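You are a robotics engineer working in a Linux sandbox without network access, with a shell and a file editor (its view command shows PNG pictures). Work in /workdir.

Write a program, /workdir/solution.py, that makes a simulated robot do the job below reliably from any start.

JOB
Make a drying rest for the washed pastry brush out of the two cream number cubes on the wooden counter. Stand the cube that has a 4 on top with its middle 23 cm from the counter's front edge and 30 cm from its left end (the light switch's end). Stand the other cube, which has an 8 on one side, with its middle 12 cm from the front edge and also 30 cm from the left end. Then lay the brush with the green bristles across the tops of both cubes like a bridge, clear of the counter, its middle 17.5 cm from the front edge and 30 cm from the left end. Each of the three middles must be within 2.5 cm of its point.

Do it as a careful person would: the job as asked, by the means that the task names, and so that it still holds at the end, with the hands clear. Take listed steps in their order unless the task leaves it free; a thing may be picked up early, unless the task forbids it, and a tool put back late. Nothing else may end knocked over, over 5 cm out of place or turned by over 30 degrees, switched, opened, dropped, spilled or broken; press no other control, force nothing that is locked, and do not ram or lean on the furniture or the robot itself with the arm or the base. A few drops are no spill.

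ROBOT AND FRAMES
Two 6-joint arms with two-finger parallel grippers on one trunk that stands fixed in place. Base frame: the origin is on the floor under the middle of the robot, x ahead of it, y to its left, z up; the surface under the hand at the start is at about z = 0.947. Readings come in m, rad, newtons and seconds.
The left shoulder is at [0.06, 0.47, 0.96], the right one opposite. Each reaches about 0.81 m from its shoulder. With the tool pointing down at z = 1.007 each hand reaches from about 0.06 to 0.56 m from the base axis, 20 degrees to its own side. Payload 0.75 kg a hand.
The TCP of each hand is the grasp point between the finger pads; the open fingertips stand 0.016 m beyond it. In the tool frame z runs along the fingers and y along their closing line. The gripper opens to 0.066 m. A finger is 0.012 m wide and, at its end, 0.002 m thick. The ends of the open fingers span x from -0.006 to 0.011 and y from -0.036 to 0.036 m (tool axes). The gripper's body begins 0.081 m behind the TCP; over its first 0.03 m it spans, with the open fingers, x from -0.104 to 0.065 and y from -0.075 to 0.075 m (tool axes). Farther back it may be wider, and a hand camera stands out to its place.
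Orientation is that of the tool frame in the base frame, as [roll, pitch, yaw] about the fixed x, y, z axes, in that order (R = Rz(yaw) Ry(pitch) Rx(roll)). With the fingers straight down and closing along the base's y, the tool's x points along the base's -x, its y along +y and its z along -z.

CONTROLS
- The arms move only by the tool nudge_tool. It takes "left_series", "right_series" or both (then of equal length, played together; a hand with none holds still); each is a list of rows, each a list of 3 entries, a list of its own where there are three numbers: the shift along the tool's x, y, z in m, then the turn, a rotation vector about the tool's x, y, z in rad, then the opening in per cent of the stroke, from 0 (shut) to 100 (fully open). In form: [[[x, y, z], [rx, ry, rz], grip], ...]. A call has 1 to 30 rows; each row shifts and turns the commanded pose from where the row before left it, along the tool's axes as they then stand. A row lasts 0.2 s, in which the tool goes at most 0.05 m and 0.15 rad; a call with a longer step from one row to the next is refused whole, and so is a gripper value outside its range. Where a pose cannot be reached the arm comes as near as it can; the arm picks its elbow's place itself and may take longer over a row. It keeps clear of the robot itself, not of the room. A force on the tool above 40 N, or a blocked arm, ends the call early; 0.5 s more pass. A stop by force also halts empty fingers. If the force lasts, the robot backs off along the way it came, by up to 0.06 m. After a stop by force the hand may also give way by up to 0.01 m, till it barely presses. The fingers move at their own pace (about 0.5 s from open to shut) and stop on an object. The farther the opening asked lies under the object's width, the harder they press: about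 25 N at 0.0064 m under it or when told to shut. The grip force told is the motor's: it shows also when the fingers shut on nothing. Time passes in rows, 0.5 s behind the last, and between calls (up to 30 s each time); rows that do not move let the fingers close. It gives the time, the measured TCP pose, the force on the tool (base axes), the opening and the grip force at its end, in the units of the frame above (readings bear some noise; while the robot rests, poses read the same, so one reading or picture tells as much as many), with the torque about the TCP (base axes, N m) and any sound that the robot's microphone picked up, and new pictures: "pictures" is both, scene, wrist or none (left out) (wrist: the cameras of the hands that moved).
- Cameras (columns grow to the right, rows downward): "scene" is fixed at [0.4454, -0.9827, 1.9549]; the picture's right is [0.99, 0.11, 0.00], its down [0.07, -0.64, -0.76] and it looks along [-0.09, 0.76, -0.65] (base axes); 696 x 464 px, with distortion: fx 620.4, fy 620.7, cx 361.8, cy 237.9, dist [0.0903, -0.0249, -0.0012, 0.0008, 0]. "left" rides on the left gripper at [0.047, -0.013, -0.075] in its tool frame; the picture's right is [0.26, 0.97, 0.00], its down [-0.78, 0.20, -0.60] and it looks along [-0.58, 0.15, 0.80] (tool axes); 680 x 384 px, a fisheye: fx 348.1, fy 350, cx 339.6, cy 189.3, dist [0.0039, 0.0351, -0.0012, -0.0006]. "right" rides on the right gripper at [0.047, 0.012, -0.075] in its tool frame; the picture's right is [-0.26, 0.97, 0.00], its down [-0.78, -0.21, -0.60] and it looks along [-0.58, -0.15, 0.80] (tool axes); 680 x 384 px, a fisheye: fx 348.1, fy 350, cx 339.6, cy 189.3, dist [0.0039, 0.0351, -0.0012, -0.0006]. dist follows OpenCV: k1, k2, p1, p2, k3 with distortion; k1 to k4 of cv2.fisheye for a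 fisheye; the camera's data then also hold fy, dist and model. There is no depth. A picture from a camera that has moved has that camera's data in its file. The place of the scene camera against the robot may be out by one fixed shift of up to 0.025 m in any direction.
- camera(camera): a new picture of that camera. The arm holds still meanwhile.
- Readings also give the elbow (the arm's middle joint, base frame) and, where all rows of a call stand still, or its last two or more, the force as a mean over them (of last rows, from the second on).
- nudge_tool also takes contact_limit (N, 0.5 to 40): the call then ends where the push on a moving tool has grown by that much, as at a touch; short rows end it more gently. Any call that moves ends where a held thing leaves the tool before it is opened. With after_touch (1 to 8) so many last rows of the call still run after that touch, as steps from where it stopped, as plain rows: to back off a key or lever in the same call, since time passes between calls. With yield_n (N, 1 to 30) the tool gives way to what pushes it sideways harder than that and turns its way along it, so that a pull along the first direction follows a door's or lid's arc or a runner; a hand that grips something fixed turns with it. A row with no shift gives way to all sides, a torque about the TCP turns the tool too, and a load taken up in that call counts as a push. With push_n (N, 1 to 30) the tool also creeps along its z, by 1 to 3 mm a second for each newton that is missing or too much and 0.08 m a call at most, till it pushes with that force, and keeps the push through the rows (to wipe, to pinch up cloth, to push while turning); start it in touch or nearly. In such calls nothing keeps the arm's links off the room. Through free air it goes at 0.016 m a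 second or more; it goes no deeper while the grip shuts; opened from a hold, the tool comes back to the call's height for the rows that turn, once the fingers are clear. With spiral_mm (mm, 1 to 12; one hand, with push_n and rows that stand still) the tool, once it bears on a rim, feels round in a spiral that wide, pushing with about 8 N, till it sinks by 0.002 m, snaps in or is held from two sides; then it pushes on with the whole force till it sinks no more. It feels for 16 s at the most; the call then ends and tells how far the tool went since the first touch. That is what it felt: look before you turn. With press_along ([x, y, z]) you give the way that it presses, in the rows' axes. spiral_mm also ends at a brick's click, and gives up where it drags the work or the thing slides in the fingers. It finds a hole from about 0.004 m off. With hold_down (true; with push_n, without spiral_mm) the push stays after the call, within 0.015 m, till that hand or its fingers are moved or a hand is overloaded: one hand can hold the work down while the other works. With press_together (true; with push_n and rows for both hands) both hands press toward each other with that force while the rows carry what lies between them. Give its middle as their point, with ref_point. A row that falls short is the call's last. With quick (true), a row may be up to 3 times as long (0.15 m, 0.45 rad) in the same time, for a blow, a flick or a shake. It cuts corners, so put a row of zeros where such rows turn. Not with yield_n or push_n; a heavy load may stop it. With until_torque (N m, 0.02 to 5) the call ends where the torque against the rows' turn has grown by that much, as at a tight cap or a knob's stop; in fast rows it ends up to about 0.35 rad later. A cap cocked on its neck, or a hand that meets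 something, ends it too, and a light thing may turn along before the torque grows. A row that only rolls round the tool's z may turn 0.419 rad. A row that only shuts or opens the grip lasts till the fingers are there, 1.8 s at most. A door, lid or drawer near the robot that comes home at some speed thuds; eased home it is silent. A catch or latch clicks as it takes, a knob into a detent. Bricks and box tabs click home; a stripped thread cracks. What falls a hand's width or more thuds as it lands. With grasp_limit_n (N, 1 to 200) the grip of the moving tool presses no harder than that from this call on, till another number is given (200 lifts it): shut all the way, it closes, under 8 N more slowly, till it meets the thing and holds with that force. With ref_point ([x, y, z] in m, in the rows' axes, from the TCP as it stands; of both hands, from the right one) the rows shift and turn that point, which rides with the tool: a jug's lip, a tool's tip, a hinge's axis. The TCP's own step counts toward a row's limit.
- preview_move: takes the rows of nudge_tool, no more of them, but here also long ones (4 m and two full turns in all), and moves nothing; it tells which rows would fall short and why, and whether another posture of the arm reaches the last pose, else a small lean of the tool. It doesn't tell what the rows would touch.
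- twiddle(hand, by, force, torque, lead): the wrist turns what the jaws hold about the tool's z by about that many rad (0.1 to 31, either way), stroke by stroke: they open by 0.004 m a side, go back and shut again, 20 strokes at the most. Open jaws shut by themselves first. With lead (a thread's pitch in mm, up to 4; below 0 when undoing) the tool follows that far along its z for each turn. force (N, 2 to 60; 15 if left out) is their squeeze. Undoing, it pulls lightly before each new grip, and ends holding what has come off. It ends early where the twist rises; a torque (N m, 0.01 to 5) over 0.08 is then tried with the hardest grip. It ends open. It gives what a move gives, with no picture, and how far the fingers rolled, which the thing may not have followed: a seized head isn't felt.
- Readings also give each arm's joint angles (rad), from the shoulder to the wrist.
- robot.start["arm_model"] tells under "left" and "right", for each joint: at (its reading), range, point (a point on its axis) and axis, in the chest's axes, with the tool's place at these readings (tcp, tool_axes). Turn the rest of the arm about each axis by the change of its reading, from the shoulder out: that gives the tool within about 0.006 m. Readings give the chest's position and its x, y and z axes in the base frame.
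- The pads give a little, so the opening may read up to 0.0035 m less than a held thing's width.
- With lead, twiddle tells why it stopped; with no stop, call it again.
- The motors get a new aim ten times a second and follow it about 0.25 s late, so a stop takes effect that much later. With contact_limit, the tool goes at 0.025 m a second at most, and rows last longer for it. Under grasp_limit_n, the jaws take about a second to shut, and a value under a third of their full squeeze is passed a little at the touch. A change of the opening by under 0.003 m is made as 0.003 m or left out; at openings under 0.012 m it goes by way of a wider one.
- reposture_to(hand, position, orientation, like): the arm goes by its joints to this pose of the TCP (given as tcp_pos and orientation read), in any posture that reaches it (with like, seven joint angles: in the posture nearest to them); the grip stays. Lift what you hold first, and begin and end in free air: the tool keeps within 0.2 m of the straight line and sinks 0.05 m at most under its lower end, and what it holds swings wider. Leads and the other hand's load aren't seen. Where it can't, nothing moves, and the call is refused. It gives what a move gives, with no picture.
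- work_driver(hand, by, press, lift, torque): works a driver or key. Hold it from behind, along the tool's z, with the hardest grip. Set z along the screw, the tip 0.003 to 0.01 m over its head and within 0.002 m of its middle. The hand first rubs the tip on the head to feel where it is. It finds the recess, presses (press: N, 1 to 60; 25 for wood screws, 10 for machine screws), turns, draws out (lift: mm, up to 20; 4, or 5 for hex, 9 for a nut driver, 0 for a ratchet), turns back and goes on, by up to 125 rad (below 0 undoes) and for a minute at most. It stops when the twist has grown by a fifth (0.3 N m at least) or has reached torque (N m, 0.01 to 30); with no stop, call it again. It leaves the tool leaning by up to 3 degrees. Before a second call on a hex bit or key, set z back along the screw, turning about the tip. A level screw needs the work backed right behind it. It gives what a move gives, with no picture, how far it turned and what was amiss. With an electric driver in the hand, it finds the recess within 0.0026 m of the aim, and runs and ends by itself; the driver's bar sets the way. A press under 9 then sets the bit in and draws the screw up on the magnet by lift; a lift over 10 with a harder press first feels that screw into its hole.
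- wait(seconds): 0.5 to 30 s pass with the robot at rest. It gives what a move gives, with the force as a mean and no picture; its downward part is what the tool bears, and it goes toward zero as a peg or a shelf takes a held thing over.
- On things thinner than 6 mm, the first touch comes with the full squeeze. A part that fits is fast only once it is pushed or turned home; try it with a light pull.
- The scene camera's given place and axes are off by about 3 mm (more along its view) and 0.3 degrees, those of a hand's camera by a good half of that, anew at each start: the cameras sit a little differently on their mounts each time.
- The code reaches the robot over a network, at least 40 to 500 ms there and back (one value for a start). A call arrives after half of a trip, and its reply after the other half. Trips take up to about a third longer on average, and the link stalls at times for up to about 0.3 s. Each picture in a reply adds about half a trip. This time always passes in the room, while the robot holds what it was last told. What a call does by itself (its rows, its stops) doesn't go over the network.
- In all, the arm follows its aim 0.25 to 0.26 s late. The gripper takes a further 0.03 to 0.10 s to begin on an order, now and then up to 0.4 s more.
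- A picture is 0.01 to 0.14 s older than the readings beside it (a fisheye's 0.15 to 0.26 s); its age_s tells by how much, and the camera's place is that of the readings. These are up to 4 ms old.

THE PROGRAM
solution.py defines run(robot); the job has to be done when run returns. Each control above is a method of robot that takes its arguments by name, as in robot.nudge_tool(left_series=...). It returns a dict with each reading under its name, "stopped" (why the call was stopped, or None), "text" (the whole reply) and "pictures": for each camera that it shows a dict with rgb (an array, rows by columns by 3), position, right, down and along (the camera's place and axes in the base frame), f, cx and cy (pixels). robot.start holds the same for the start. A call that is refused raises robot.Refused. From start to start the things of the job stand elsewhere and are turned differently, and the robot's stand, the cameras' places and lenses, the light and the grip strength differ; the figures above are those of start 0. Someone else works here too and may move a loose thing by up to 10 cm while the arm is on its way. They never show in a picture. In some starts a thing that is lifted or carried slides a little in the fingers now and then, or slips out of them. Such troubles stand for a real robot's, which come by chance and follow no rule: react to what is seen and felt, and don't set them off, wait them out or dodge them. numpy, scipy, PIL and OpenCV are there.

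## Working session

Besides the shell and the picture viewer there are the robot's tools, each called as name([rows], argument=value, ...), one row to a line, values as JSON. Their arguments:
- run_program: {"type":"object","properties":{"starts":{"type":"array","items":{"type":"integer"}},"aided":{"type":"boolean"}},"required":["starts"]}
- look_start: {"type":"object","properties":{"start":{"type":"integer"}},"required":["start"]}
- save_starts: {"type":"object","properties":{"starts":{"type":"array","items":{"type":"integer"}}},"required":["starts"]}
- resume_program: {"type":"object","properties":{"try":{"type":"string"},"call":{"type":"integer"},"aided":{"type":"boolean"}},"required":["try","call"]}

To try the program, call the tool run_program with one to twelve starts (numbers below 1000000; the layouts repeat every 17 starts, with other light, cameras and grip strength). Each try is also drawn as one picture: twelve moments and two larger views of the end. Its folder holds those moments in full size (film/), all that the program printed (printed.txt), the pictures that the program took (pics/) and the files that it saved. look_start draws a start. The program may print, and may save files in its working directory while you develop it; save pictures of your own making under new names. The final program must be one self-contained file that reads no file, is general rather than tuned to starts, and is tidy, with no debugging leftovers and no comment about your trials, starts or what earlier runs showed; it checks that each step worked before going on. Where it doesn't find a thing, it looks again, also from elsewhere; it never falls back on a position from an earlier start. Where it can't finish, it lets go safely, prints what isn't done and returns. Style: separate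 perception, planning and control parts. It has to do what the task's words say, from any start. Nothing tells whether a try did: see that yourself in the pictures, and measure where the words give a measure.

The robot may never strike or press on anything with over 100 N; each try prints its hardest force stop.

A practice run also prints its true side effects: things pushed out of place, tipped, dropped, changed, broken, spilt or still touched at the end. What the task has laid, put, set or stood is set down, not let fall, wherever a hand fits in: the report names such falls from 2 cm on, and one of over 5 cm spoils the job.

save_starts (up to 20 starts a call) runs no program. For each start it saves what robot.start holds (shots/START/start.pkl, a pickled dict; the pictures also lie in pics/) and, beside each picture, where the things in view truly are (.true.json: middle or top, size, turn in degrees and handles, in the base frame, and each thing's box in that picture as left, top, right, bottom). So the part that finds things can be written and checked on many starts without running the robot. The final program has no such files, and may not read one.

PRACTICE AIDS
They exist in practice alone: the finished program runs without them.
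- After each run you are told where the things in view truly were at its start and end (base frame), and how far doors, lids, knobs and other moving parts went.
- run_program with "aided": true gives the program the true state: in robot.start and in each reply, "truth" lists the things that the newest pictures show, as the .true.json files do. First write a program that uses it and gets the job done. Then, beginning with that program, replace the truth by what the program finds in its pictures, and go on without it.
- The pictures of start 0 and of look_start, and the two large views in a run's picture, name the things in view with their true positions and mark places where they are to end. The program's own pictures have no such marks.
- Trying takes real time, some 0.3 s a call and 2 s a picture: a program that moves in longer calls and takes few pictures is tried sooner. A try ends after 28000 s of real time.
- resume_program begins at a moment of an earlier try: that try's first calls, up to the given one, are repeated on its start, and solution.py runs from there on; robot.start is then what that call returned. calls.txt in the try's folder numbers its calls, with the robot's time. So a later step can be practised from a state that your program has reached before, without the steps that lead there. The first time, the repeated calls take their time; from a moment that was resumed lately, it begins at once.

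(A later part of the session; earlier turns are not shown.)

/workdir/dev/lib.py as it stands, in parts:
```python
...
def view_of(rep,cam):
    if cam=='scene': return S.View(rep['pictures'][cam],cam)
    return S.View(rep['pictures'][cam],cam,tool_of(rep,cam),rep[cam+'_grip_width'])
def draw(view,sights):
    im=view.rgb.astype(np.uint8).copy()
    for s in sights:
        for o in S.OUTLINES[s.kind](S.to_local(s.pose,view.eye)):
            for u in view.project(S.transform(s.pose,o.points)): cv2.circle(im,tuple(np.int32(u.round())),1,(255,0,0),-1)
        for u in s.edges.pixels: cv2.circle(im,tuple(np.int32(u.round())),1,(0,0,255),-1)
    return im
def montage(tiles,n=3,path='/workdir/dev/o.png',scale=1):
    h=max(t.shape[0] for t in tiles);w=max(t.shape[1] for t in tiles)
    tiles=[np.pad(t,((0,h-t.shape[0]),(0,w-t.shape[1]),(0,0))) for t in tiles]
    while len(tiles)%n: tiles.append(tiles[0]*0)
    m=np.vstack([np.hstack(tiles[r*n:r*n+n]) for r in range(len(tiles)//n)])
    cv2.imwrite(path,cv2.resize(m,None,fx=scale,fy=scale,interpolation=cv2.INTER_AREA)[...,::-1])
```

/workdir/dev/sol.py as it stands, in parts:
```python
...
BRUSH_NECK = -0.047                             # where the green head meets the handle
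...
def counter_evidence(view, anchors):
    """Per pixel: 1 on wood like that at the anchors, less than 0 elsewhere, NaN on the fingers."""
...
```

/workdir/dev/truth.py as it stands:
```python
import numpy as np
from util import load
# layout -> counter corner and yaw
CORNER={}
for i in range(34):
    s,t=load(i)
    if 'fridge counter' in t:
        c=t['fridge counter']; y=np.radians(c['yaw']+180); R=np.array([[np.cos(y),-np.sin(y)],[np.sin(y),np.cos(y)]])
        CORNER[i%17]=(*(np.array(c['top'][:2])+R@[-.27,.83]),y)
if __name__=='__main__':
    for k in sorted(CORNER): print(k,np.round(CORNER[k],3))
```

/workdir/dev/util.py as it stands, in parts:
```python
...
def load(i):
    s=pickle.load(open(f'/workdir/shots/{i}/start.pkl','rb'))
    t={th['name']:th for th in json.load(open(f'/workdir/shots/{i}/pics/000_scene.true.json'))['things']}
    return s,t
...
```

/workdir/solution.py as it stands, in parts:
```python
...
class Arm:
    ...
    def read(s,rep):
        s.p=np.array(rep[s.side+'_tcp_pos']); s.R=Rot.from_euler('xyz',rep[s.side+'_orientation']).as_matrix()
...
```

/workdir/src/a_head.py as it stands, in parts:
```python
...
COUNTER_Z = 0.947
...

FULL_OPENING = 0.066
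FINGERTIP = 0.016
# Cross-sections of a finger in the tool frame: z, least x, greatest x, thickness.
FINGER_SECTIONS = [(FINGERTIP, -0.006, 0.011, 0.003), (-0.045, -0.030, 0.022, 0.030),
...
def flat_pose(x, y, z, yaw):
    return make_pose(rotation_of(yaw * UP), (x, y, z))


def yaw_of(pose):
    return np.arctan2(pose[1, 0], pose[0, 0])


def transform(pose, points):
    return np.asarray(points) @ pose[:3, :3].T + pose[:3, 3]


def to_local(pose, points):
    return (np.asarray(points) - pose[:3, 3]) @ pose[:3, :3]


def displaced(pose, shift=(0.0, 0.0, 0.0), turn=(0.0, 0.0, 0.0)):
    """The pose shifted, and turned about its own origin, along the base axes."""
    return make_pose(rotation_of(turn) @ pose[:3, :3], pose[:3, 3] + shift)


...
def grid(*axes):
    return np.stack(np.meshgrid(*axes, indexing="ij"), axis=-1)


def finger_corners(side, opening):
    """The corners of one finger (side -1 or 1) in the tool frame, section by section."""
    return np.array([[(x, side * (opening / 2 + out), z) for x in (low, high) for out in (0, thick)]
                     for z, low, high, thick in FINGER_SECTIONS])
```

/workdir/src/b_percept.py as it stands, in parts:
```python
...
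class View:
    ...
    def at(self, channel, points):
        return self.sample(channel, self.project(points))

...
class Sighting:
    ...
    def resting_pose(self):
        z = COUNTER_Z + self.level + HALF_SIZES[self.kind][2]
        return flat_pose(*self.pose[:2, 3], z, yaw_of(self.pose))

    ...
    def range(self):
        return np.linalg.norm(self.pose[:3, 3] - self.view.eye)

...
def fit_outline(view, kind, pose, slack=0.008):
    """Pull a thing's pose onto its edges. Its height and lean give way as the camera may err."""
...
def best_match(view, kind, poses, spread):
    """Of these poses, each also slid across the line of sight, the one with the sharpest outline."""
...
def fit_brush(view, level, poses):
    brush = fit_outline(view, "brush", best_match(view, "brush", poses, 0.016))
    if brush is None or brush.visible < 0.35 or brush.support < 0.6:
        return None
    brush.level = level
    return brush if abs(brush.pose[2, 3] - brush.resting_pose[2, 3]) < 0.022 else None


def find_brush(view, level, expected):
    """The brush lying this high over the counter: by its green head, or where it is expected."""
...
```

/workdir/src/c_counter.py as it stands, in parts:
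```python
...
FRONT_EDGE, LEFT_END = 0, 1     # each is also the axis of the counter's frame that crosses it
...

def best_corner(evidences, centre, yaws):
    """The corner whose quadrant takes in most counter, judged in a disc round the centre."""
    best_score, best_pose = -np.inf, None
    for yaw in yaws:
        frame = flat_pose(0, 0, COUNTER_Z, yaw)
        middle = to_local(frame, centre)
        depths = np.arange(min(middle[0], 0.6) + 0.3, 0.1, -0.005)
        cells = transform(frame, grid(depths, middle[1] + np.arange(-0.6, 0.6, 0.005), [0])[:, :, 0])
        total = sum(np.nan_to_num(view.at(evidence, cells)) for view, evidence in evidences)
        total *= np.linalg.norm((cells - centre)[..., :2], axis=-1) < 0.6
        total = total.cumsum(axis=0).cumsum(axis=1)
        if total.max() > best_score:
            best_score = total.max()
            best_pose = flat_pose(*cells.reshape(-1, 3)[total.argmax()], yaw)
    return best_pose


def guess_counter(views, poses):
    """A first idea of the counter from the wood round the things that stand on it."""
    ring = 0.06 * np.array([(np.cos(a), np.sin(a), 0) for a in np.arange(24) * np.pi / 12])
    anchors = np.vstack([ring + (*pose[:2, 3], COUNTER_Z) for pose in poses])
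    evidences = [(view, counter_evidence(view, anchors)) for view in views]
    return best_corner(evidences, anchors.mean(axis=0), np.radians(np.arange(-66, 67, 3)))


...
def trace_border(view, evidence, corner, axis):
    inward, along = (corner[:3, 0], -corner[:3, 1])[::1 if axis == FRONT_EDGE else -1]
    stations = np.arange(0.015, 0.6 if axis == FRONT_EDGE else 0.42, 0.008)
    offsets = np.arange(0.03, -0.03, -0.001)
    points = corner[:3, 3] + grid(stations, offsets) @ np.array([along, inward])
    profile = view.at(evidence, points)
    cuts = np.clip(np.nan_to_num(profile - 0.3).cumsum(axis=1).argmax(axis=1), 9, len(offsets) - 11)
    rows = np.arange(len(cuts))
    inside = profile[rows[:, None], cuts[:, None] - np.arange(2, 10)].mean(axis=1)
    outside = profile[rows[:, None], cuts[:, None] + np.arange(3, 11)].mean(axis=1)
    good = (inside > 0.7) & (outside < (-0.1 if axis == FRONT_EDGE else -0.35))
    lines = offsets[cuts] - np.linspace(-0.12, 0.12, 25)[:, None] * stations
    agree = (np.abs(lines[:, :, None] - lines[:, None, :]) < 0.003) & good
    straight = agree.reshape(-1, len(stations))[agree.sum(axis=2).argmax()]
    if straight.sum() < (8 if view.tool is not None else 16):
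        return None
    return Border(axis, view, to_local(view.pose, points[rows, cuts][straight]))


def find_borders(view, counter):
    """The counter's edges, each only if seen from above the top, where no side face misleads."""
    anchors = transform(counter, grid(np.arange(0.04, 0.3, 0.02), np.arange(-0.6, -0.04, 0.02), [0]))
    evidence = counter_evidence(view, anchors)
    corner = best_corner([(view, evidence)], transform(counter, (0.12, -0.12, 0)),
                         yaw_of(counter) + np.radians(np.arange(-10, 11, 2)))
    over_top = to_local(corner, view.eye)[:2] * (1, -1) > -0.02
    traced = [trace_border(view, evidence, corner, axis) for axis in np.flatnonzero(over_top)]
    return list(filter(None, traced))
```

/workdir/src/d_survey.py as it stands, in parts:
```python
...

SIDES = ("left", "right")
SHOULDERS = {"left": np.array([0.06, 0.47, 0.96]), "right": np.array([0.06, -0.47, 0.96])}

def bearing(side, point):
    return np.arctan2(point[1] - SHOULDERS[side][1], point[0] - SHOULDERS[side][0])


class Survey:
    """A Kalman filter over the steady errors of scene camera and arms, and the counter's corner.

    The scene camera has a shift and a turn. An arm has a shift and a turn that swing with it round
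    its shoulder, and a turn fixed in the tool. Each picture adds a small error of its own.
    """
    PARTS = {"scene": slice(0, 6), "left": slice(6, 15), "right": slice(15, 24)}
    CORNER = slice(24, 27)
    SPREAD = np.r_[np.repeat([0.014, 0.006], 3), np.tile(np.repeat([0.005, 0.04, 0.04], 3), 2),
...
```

```bash
cd /workdir && python - <<'E'
p='/workdir/src/c_counter.py'; s=open(p).read()
a=s.index('def best_corner('); b=s.index('def guess_counter(')
s=s[:a]+'''def best_corner(evidences, centre, yaws):
    """The corner whose quadrant takes in most counter, judged in the arms' reach round the centre."""
    best_score, best_pose = -np.inf, None
    for yaw in yaws:
        frame = flat_pose(0, 0, COUNTER_Z, yaw)
        lefts = to_local(frame, centre)[1] + np.arange(-0.6, 0.6, 0.005)
        cells = transform(frame, grid(np.arange(1.0, 0.1, -0.005), lefts, [0])[:, :, 0])
        total = sum(np.nan_to_num(view.at(evidence, cells)) for view, evidence in evidences)
        total *= np.linalg.norm(cells - centre, axis=-1) < 0.6
        total *= np.min([np.linalg.norm(cells - at, axis=-1) for at in SHOULDERS.values()], axis=0) < 0.65
        total = total.cumsum(axis=0).cumsum(axis=1)
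        if total.max() > best_score:
            best_score = total.max()
            best_pose = flat_pose(*cells.reshape(-1, 3)[total.argmax()], yaw)
    return best_pose


'''+s[b:]
open(p,'w').write(s)
p='/workdir/src/d_survey.py'; s=open(p).read()
a=s.index('SIDES = ('); b=s.index('class Survey:')
blk=s[a:b]; s=s[:a]+s[b:]; open(p,'w').write(s)
p='/workdir/src/a_head.py'; s=open(p).read()
s=s.replace("FULL_OPENING = 0.066\n",blk[:blk.index('\n\n')]+"\nFULL_OPENING = 0.066\n")
s=s.replace("def finger_corners(",blk[blk.index('def bearing'):]+"def finger_corners(")
if not s.endswith('\n\n\n'): s=s.rstrip('\n')+'\n\n\n'
open(p,'w').write(s)
E
python dev/t3.py
```

```text
0  fls[ 2 -7] es[ 5 -5] bls[ 6 -7] (5,-7|0.0) sF n51 4 sL n45 -9 lF n17 4 lL n13 -7 1.4 0.4 0.2
1  fls[ 1 -1] es[-3 -3] bs[ 0 -3] (-0,4|0.0) sL n34 2 lL n15 15 1.2 0.4 0.2
2  fs[ 0 -5] es[2 0] bs[ 3 -3] (5,-3|0.0) sF n72 4 sL n47 -4 1.0 0.4 0.2
3  fls[-7 -9] es[-8 -6] bls[-4 -8] (-5,-6|0.0) sL n34 -6 lF n11 2 lL n24 -16 1.3 0.4 0.2
4  fs[ 3 -2] es[0 1] bs[3 2] (-0,2|0.0) sF n69 6 1.0 0.4 0.2
5  fls[ -3 -11] es[-3 -7] bs[ 0 -9] (-0,-13|0.0) sF n74 -0 sL n46 -12 lL n48 -12 1.2 0.5 0.2
6  fs[8 4] es[ 3 10] bs[8 8] (5,11|0.0)  1.1 0.4 0.2
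7  fls[3 0] es[3 3] bs[3 1] (5,-2|0.0) sF n68 4 sL n38 0 lL n25 2 1.1 0.4 0.2
8  fls[-7 -7] es[-10   1] bs[-6 -4] (-0,-9|0.0) sL n38 -10 lF n22 -3 lL n16 -4 1.2 0.4 0.2
9  fls[ -3 -10] es[-2 -7] bls[ -2 -10] (-0,-7|0.0) sF n71 1 sL n35 -9 lF n11 1 lL n26 -13 1.2 0.4 0.2
10  fls[-4  5] es[-4 10] bs[-1 11] (-0,-7|0.0) sF n74 -1 lL n15 -6 1.3 0.5 0.2
11  fls[-1  5] es[0 5] bs[2 3] (-0,7|0.0) sF n68 1 sL n43 5 lF n12 -3 lL n13 5 1.2 0.4 0.2
12  fs[-2  0] els[-3  1] bls[-1  5] (5,0|0.0) sF n55 1 sL n34 2 1.3 0.4 0.2
13  fls[ 0 -6] es[-1 -3] bls[ 1 -6] (5,-5|0.0) sF n66 3 sL n38 -5 lL n16 -3 1.2 0.5 0.2
14  fs[ 4 14] es[ 5 19] bs[ 7 18] (-73,-64|21.0)  1.1 0.4 0.2
15  fls[-7 -6] es[-5 -2] bs[-4 -5] (-5,-6|0.0) sF n52 -5 sL n36 -7 lL n18 -12 1.1 0.4 0.2
16  fls[-6 -9] es[-3 -8] bls[ -4 -11] (-0,-8|0.0) sF n71 -4 sL n30 -7 lF n16 -1 lL n22 -18 1.2 0.4 0.2
17  fls[ 1 -1] ers[2 0] blrs[ 3 -1] (5,-1|0.0) sF n74 4 sL n43 -0 lF n18 2 lL n18 1 1.3 0.4 0.2
18  fls[-1 -2] es[1 1] bs[-1 -2] (5,1|0.0) sF n65 1 sL n42 2 lL n30 15 1.0 0.4 0.2
19  fls[-6 -7] es[-5 -5] bs[-3 -6] (-0,-6|0.0) sF n56 -2 sL n34 -9 lF n13 -5 lL n18 -5 1.1 0.4 0.2
20  fls[-6 -5] es[-4 -4] bls[-3 -6] (-0,-4|0.0) sF n70 -3 sL n44 -6 lF n16 -2 lL n19 -5 1.3 0.4 0.2
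21  fs[  3 -11] es[  4 -10] bs[  6 -12] (5,-10|0.0) sL n49 -10 1.1 0.4 0.2
22  fls[-3 -2] es[-1  0] bs[1 2] (-0,-4|0.0) lL n47 -4 1.0 0.4 0.2
23  fs[-13   5] es[-10   6] bs[-11   7] (-10,10|0.0) sL n29 10 1.0 0.4 0.2
24  fs[-5  2] es[-4  8] bs[0 6] (-0,2|0.0) sL n31 6 1.1 0.5 0.2
25  fls[-2 -9] es[-4  0] bl[-147  -16] (-0,-9|0.0) sF n74 4 sL n22 -9 lF n9 -0 lL n14 -8 1.3 0.5 0.2
26  fls[-4  1] es[-5  9] bl[-140  -14] (-0,-5|0.0) lL n24 -3 1.2 0.5 0.2
27  fls[-8 -9] es[-7 -9] bls[-2 -8] (-5,-14|0.0) lL n18 -11 1.1 0.4 0.2
28  fls[ 1 -2] es[8 1] bls[ 5 -4] (5,-4|0.0) sF n74 7 sL n39 -4 lL n12 -4 1.2 0.4 0.2
29  fs[2 5] els[-3 13] bls[-3 14] (5,1|0.0) sF n62 9 sL n19 4 1.3 0.4 0.2
30  fls[ 0 -2] es[ 4 -2] bls[ 4 -3] (5,-2|0.0) sF n69 2 sL n43 -1 lF n19 1 lL n12 -2 1.3 0.4 0.2
31  fls[-5 -5] es[-6 -3] bls[-2 -5] (-0,-5|0.0) sF n65 -3 sL n39 -7 lL n18 -7 1.2 0.4 0.2
32  fls[-5 -7] es[-3 -5] bls[-2 -8] (-0,-8|0.0) sF n59 -3 sL n44 -7 lF n9 -3 lL n16 -8 1.2 0.4 0.2
33  fls[-6 -1] es[-6  2] bls[-4  3] (-5,-2|0.0) sF n54 -5 lL n25 -4 1.1 0.4 0.2
```

```bash
cd /workdir && cat > dev/v10.py <<'E'
from lib import *
tiles=[]
for i in (25,26):
    s,t=load(i); v=view_of(s,'left'); b=S.find_brush(v,0,None); print(b.visible,b.support,len(b.edges.points),(b.edges.points[:,0]>-.04).sum())
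    tiles.append(draw(v,[b]))
s,t=load(14); v=view_of(s,'scene'); tiles.append(v.rgb.astype(np.uint8))
ring = 0.06 * np.array([(np.cos(a), np.sin(a), 0) for a in np.arange(24) * np.pi / 12])
A=np.vstack([ring+(*t[k]['centre'][:2],.947) for k in t if 'centre' in t[k]])
e=np.uint8((np.nan_to_num(S.counter_evidence(v,A))+1)*127); tiles.append(np.dstack([e]*3))
montage(tiles,2)
E
rm -f dev/o.png; python dev/v10.py
```

```text
0.6190476190476191 0.6410256410256411 25 0
0.5555555555555556 0.7142857142857143 25 0
```

View /workdir/dev/o.png

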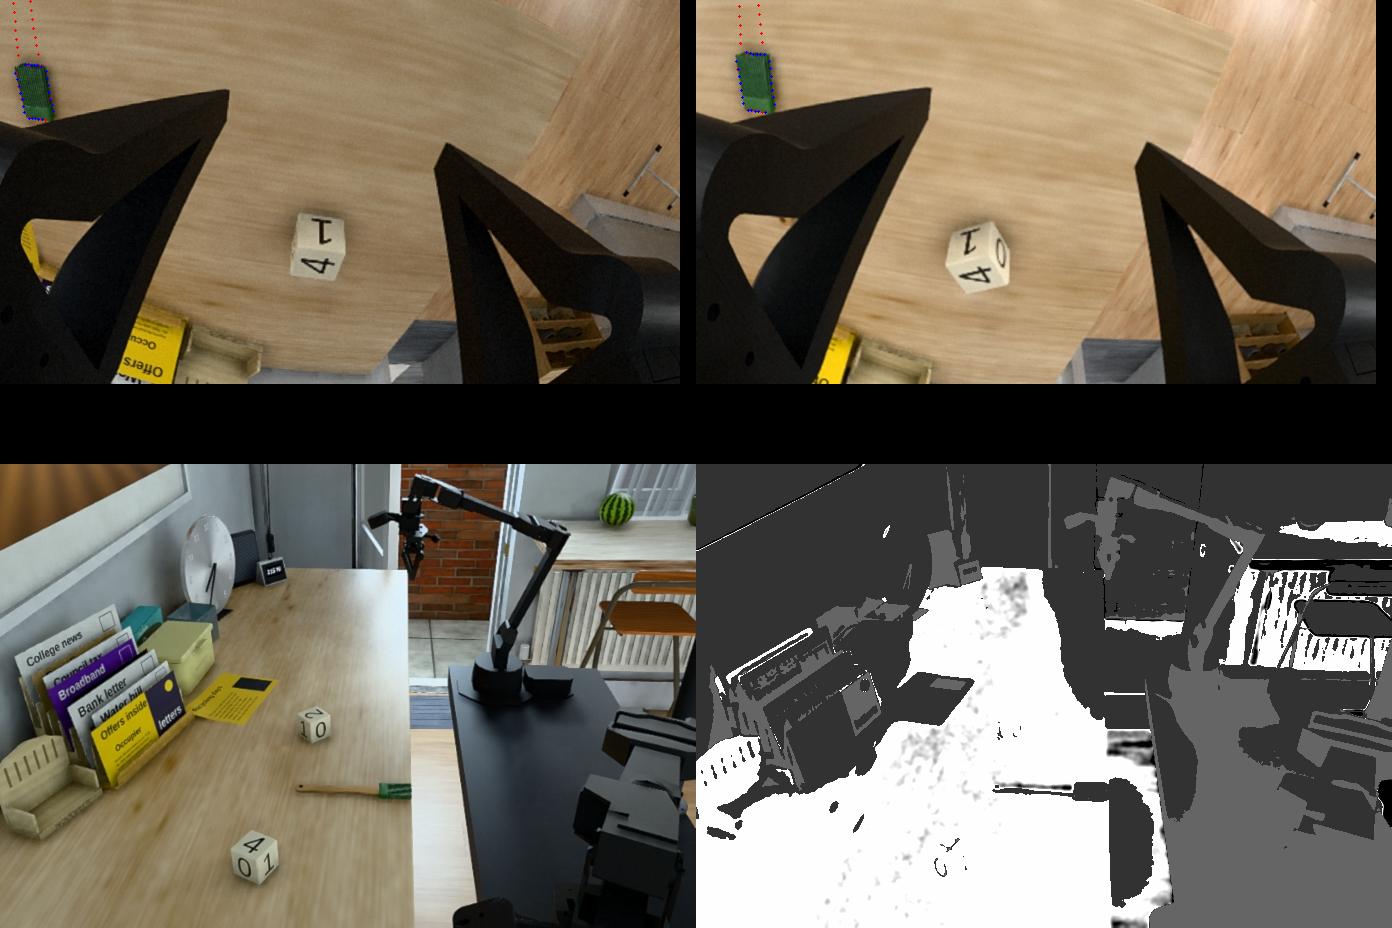

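```bash
cd /workdir && python - <<'E'
p='/workdir/src/c_counter.py'; s=open(p).read()
s=s.replace('''    good = (inside > 0.7) & (outside < (-0.1 if axis == FRONT_EDGE else -0.35))
''','''    near, far = points[rows, cuts - 6], points[rows, cuts + 7]
    sharp = ((view.at(view.tint, near) - view.at(view.tint, far) > 0.01)
             | (np.abs(np.log((view.at(view.light, near) + 4) / (view.at(view.light, far) + 4))) > 0.15))
    good = sharp & (inside > 0.7) & (outside < (-0.1 if axis == FRONT_EDGE else -0.35))
''')
s=s.replace('''    corner = best_corner([(view, evidence)], transform(counter, (0.12, -0.12, 0)),
                         yaw_of(counter) + np.radians(np.arange(-10, 11, 2)))
''','''    corner = counter
    if view.tool is not None:
        corner = best_corner([(view, evidence)], transform(counter, (0.12, -0.12, 0)),
                             yaw_of(counter) + np.radians(np.arange(-30, 31, 2.5)))
''')
open(p,'w').write(s)
p='/workdir/src/b_percept.py'; s=open(p).read()
s=s.replace('''    brush.level = level
    return brush if abs(brush.pose[2, 3] - brush.resting_pose[2, 3]) < 0.022 else None
''','''    brush.level = level
    on_handle = (brush.edges.points[:, 0] > BRUSH_NECK + 0.005).sum()
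    return brush if on_handle >= 12 and abs(brush.pose[2, 3] - brush.resting_pose[2, 3]) < 0.022 else None
''')
open(p,'w').write(s)
E
cat > dev/t4.py <<'E'
from lib import *
data=[]
for run in ('005_start10','005_start0','005_start6'):
    for tag,side,rep in pickle.load(open(f'/workdir/runs/{run}/log.pkl','rb')):
        if tag.startswith('brush') and 'pastry brush' in [k['name'] for k in rep['truth']]: data.append((run[9:]+tag[-1],side,rep))
for KL,OS in ((0,.06),(.3,.08),(.6,.1),(1,.12)):
    S.KL=KL;S.OSTEP=OS; o=[];null=[]
    for tag,side,rep in data:
        v=view_of(rep,side); t=[k for k in rep['truth'] if k['name']=='pastry brush'][0]
        P=S.flat_pose(*t['centre'],np.radians(t['yaw']+180+{'10':5,'0':2,'6':-2}[tag[:-1]]))
        b=S.fit_outline(v,'brush',S.best_match(v,'brush',[S.displaced(P,turn=a*S.UP) for a in np.radians([-6,-3,0,3,6])],.016))
        o.append('%s:%.2f(%.0f,%.0f,%.0f)'%(tag,b.support,*((b.pose[:3,3]-P[:3,3])*1e3)) if b else tag+':none')
        for dy in (-.05,.05,.08,-.08):
            b=S.find_brush.__globals__['fit_outline'](v,'brush',S.best_match(v,'brush',[S.displaced(P,(0,dy,0),a*S.UP) for a in np.radians([-6,-3,0,3,6])],.016))
            if b and b.visible>.35: null.append(round(float(b.support),2))
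    sc=[]
    for i in range(0,34,2):
        b=S.find_brush(view_of(load(i)[0],'scene'),0,None); sc.append(round(float(b.support),2) if b else 0)
    print(KL,OS,' '.join(o),'\n  null',sorted(null)[-6:],'scene',sorted(sc))
E
python dev/t4.py
```

```text
0 0.06 100:0.96(10,-5,-8) 101:0.94(5,-2,-5) 102:0.87(-5,0,-3) 103:0.82(-2,-2,-4) 104:0.78(-4,-5,7) 105:0.77(-22,-5,12) 106:0.91(-13,-6,10) 107:0.77(-14,-4,-0) 00:0.96(6,8,-15) 01:0.96(1,1,-4) 02:0.84(5,1,-7) 03:0.77(5,-0,-8) 04:0.76(2,-0,1) 05:0.70(4,1,-5) 06:0.67(2,1,-2) 07:0.76(9,1,-5) 60:0.91(5,-15,2) 61:0.87(-1,-10,6) 62:0.87(5,-17,7) 63:0.79(3,-14,4) 67:0.48(46,-15,-4) 
  null [0.33, 0.34, 0.57, 0.84, 0.88, 0.91] scene [0.67, 0.75, 0.79, 0.79, 0.79, 0.82, 0.84, 0.87, 0.89, 0.89, 0.92, 0.92, 0.95, 0.97, 0.98, 0.98, 1.0]
0.3 0.08 100:0.95(9,-3,-6) 101:0.90(6,-3,-7) 102:0.90(-5,1,-3) 103:0.86(-2,-1,-5) 104:0.85(-4,-4,5) 105:0.65(-12,-4,3) 106:0.71(-7,-4,1) 107:0.66(5,-2,-10) 00:0.98(7,9,-16) 01:1.00(1,1,-4) 02:0.95(5,1,-7) 03:0.91(5,-1,-8) 04:0.84(3,-1,-1) 05:0.78(5,1,-6) 06:0.77(4,1,-4) 07:0.79(9,1,-5) 60:0.89(7,-17,0) 61:0.90(1,-11,4) 62:0.89(5,-16,6) 63:0.81(4,-13,1) 67:0.68(-1,-12,4) 
  null [0.25, 0.27, 0.9, 0.92] scene [0.72, 0.75, 0.77, 0.77, 0.79, 0.79, 0.85, 0.87, 0.87, 0.92, 0.93, 0.97, 0.98, 0.98, 0.98, 1.0, 1.0]
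0.6 0.1 100:0.95(10,-6,-10) 101:0.92(6,-4,-8) 102:0.98(-5,1,-4) 103:0.94(-2,-1,-5) 104:0.88(-3,-4,0) 105:0.89(-4,-4,-0) 106:0.89(-0,-3,-2) 107:0.92(2,-2,-5) 00:0.98(8,10,-17) 01:1.00(1,2,-4) 02:1.00(5,1,-7) 03:0.98(5,-1,-8) 04:0.96(3,-1,-3) 05:0.84(5,1,-6) 06:0.77(4,1,-4) 07:0.79(9,1,-5) 60:0.90(8,-18,-2) 61:0.89(3,-14,-1) 62:0.94(5,-16,6) 63:0.87(4,-13,2) 67:0.80(-3,-13,7) 
  null [0.19, 0.4, 0.63, 0.72] scene [0.62, 0.77, 0.79, 0.8, 0.84, 0.85, 0.85, 0.87, 0.9, 0.92, 0.92, 0.95, 0.97, 0.97, 0.97, 0.98, 1.0]
1 0.12 100:0.95(10,-6,-10) 101:0.92(6,-4,-8) 102:0.98(-5,1,-3) 103:1.00(-2,-1,-4) 104:1.00(-2,-4,0) 105:1.00(-0,-4,-1) 106:0.94(1,-3,-0) 107:0.92(-0,-3,-3) 00:0.94(9,11,-19) 01:0.93(1,2,-4) 02:1.00(5,1,-7) 03:0.98(5,-1,-6) 04:0.96(3,-1,-3) 05:0.90(5,1,-6) 06:0.85(4,1,-4) 07:0.76(7,1,-3) 60:0.92(8,-19,-3) 61:0.90(4,-16,-3) 62:0.98(5,-16,6) 63:1.00(4,-13,2) 67:0.86(-3,-13,7) 
  null [0.17, 0.4, 0.55, 0.92] scene [0, 0.6, 0.62, 0.66, 0.7, 0.7, 0.72, 0.74, 0.76, 0.81, 0.85, 0.85, 0.87, 0.87, 0.93, 0.93, 0.97]
```

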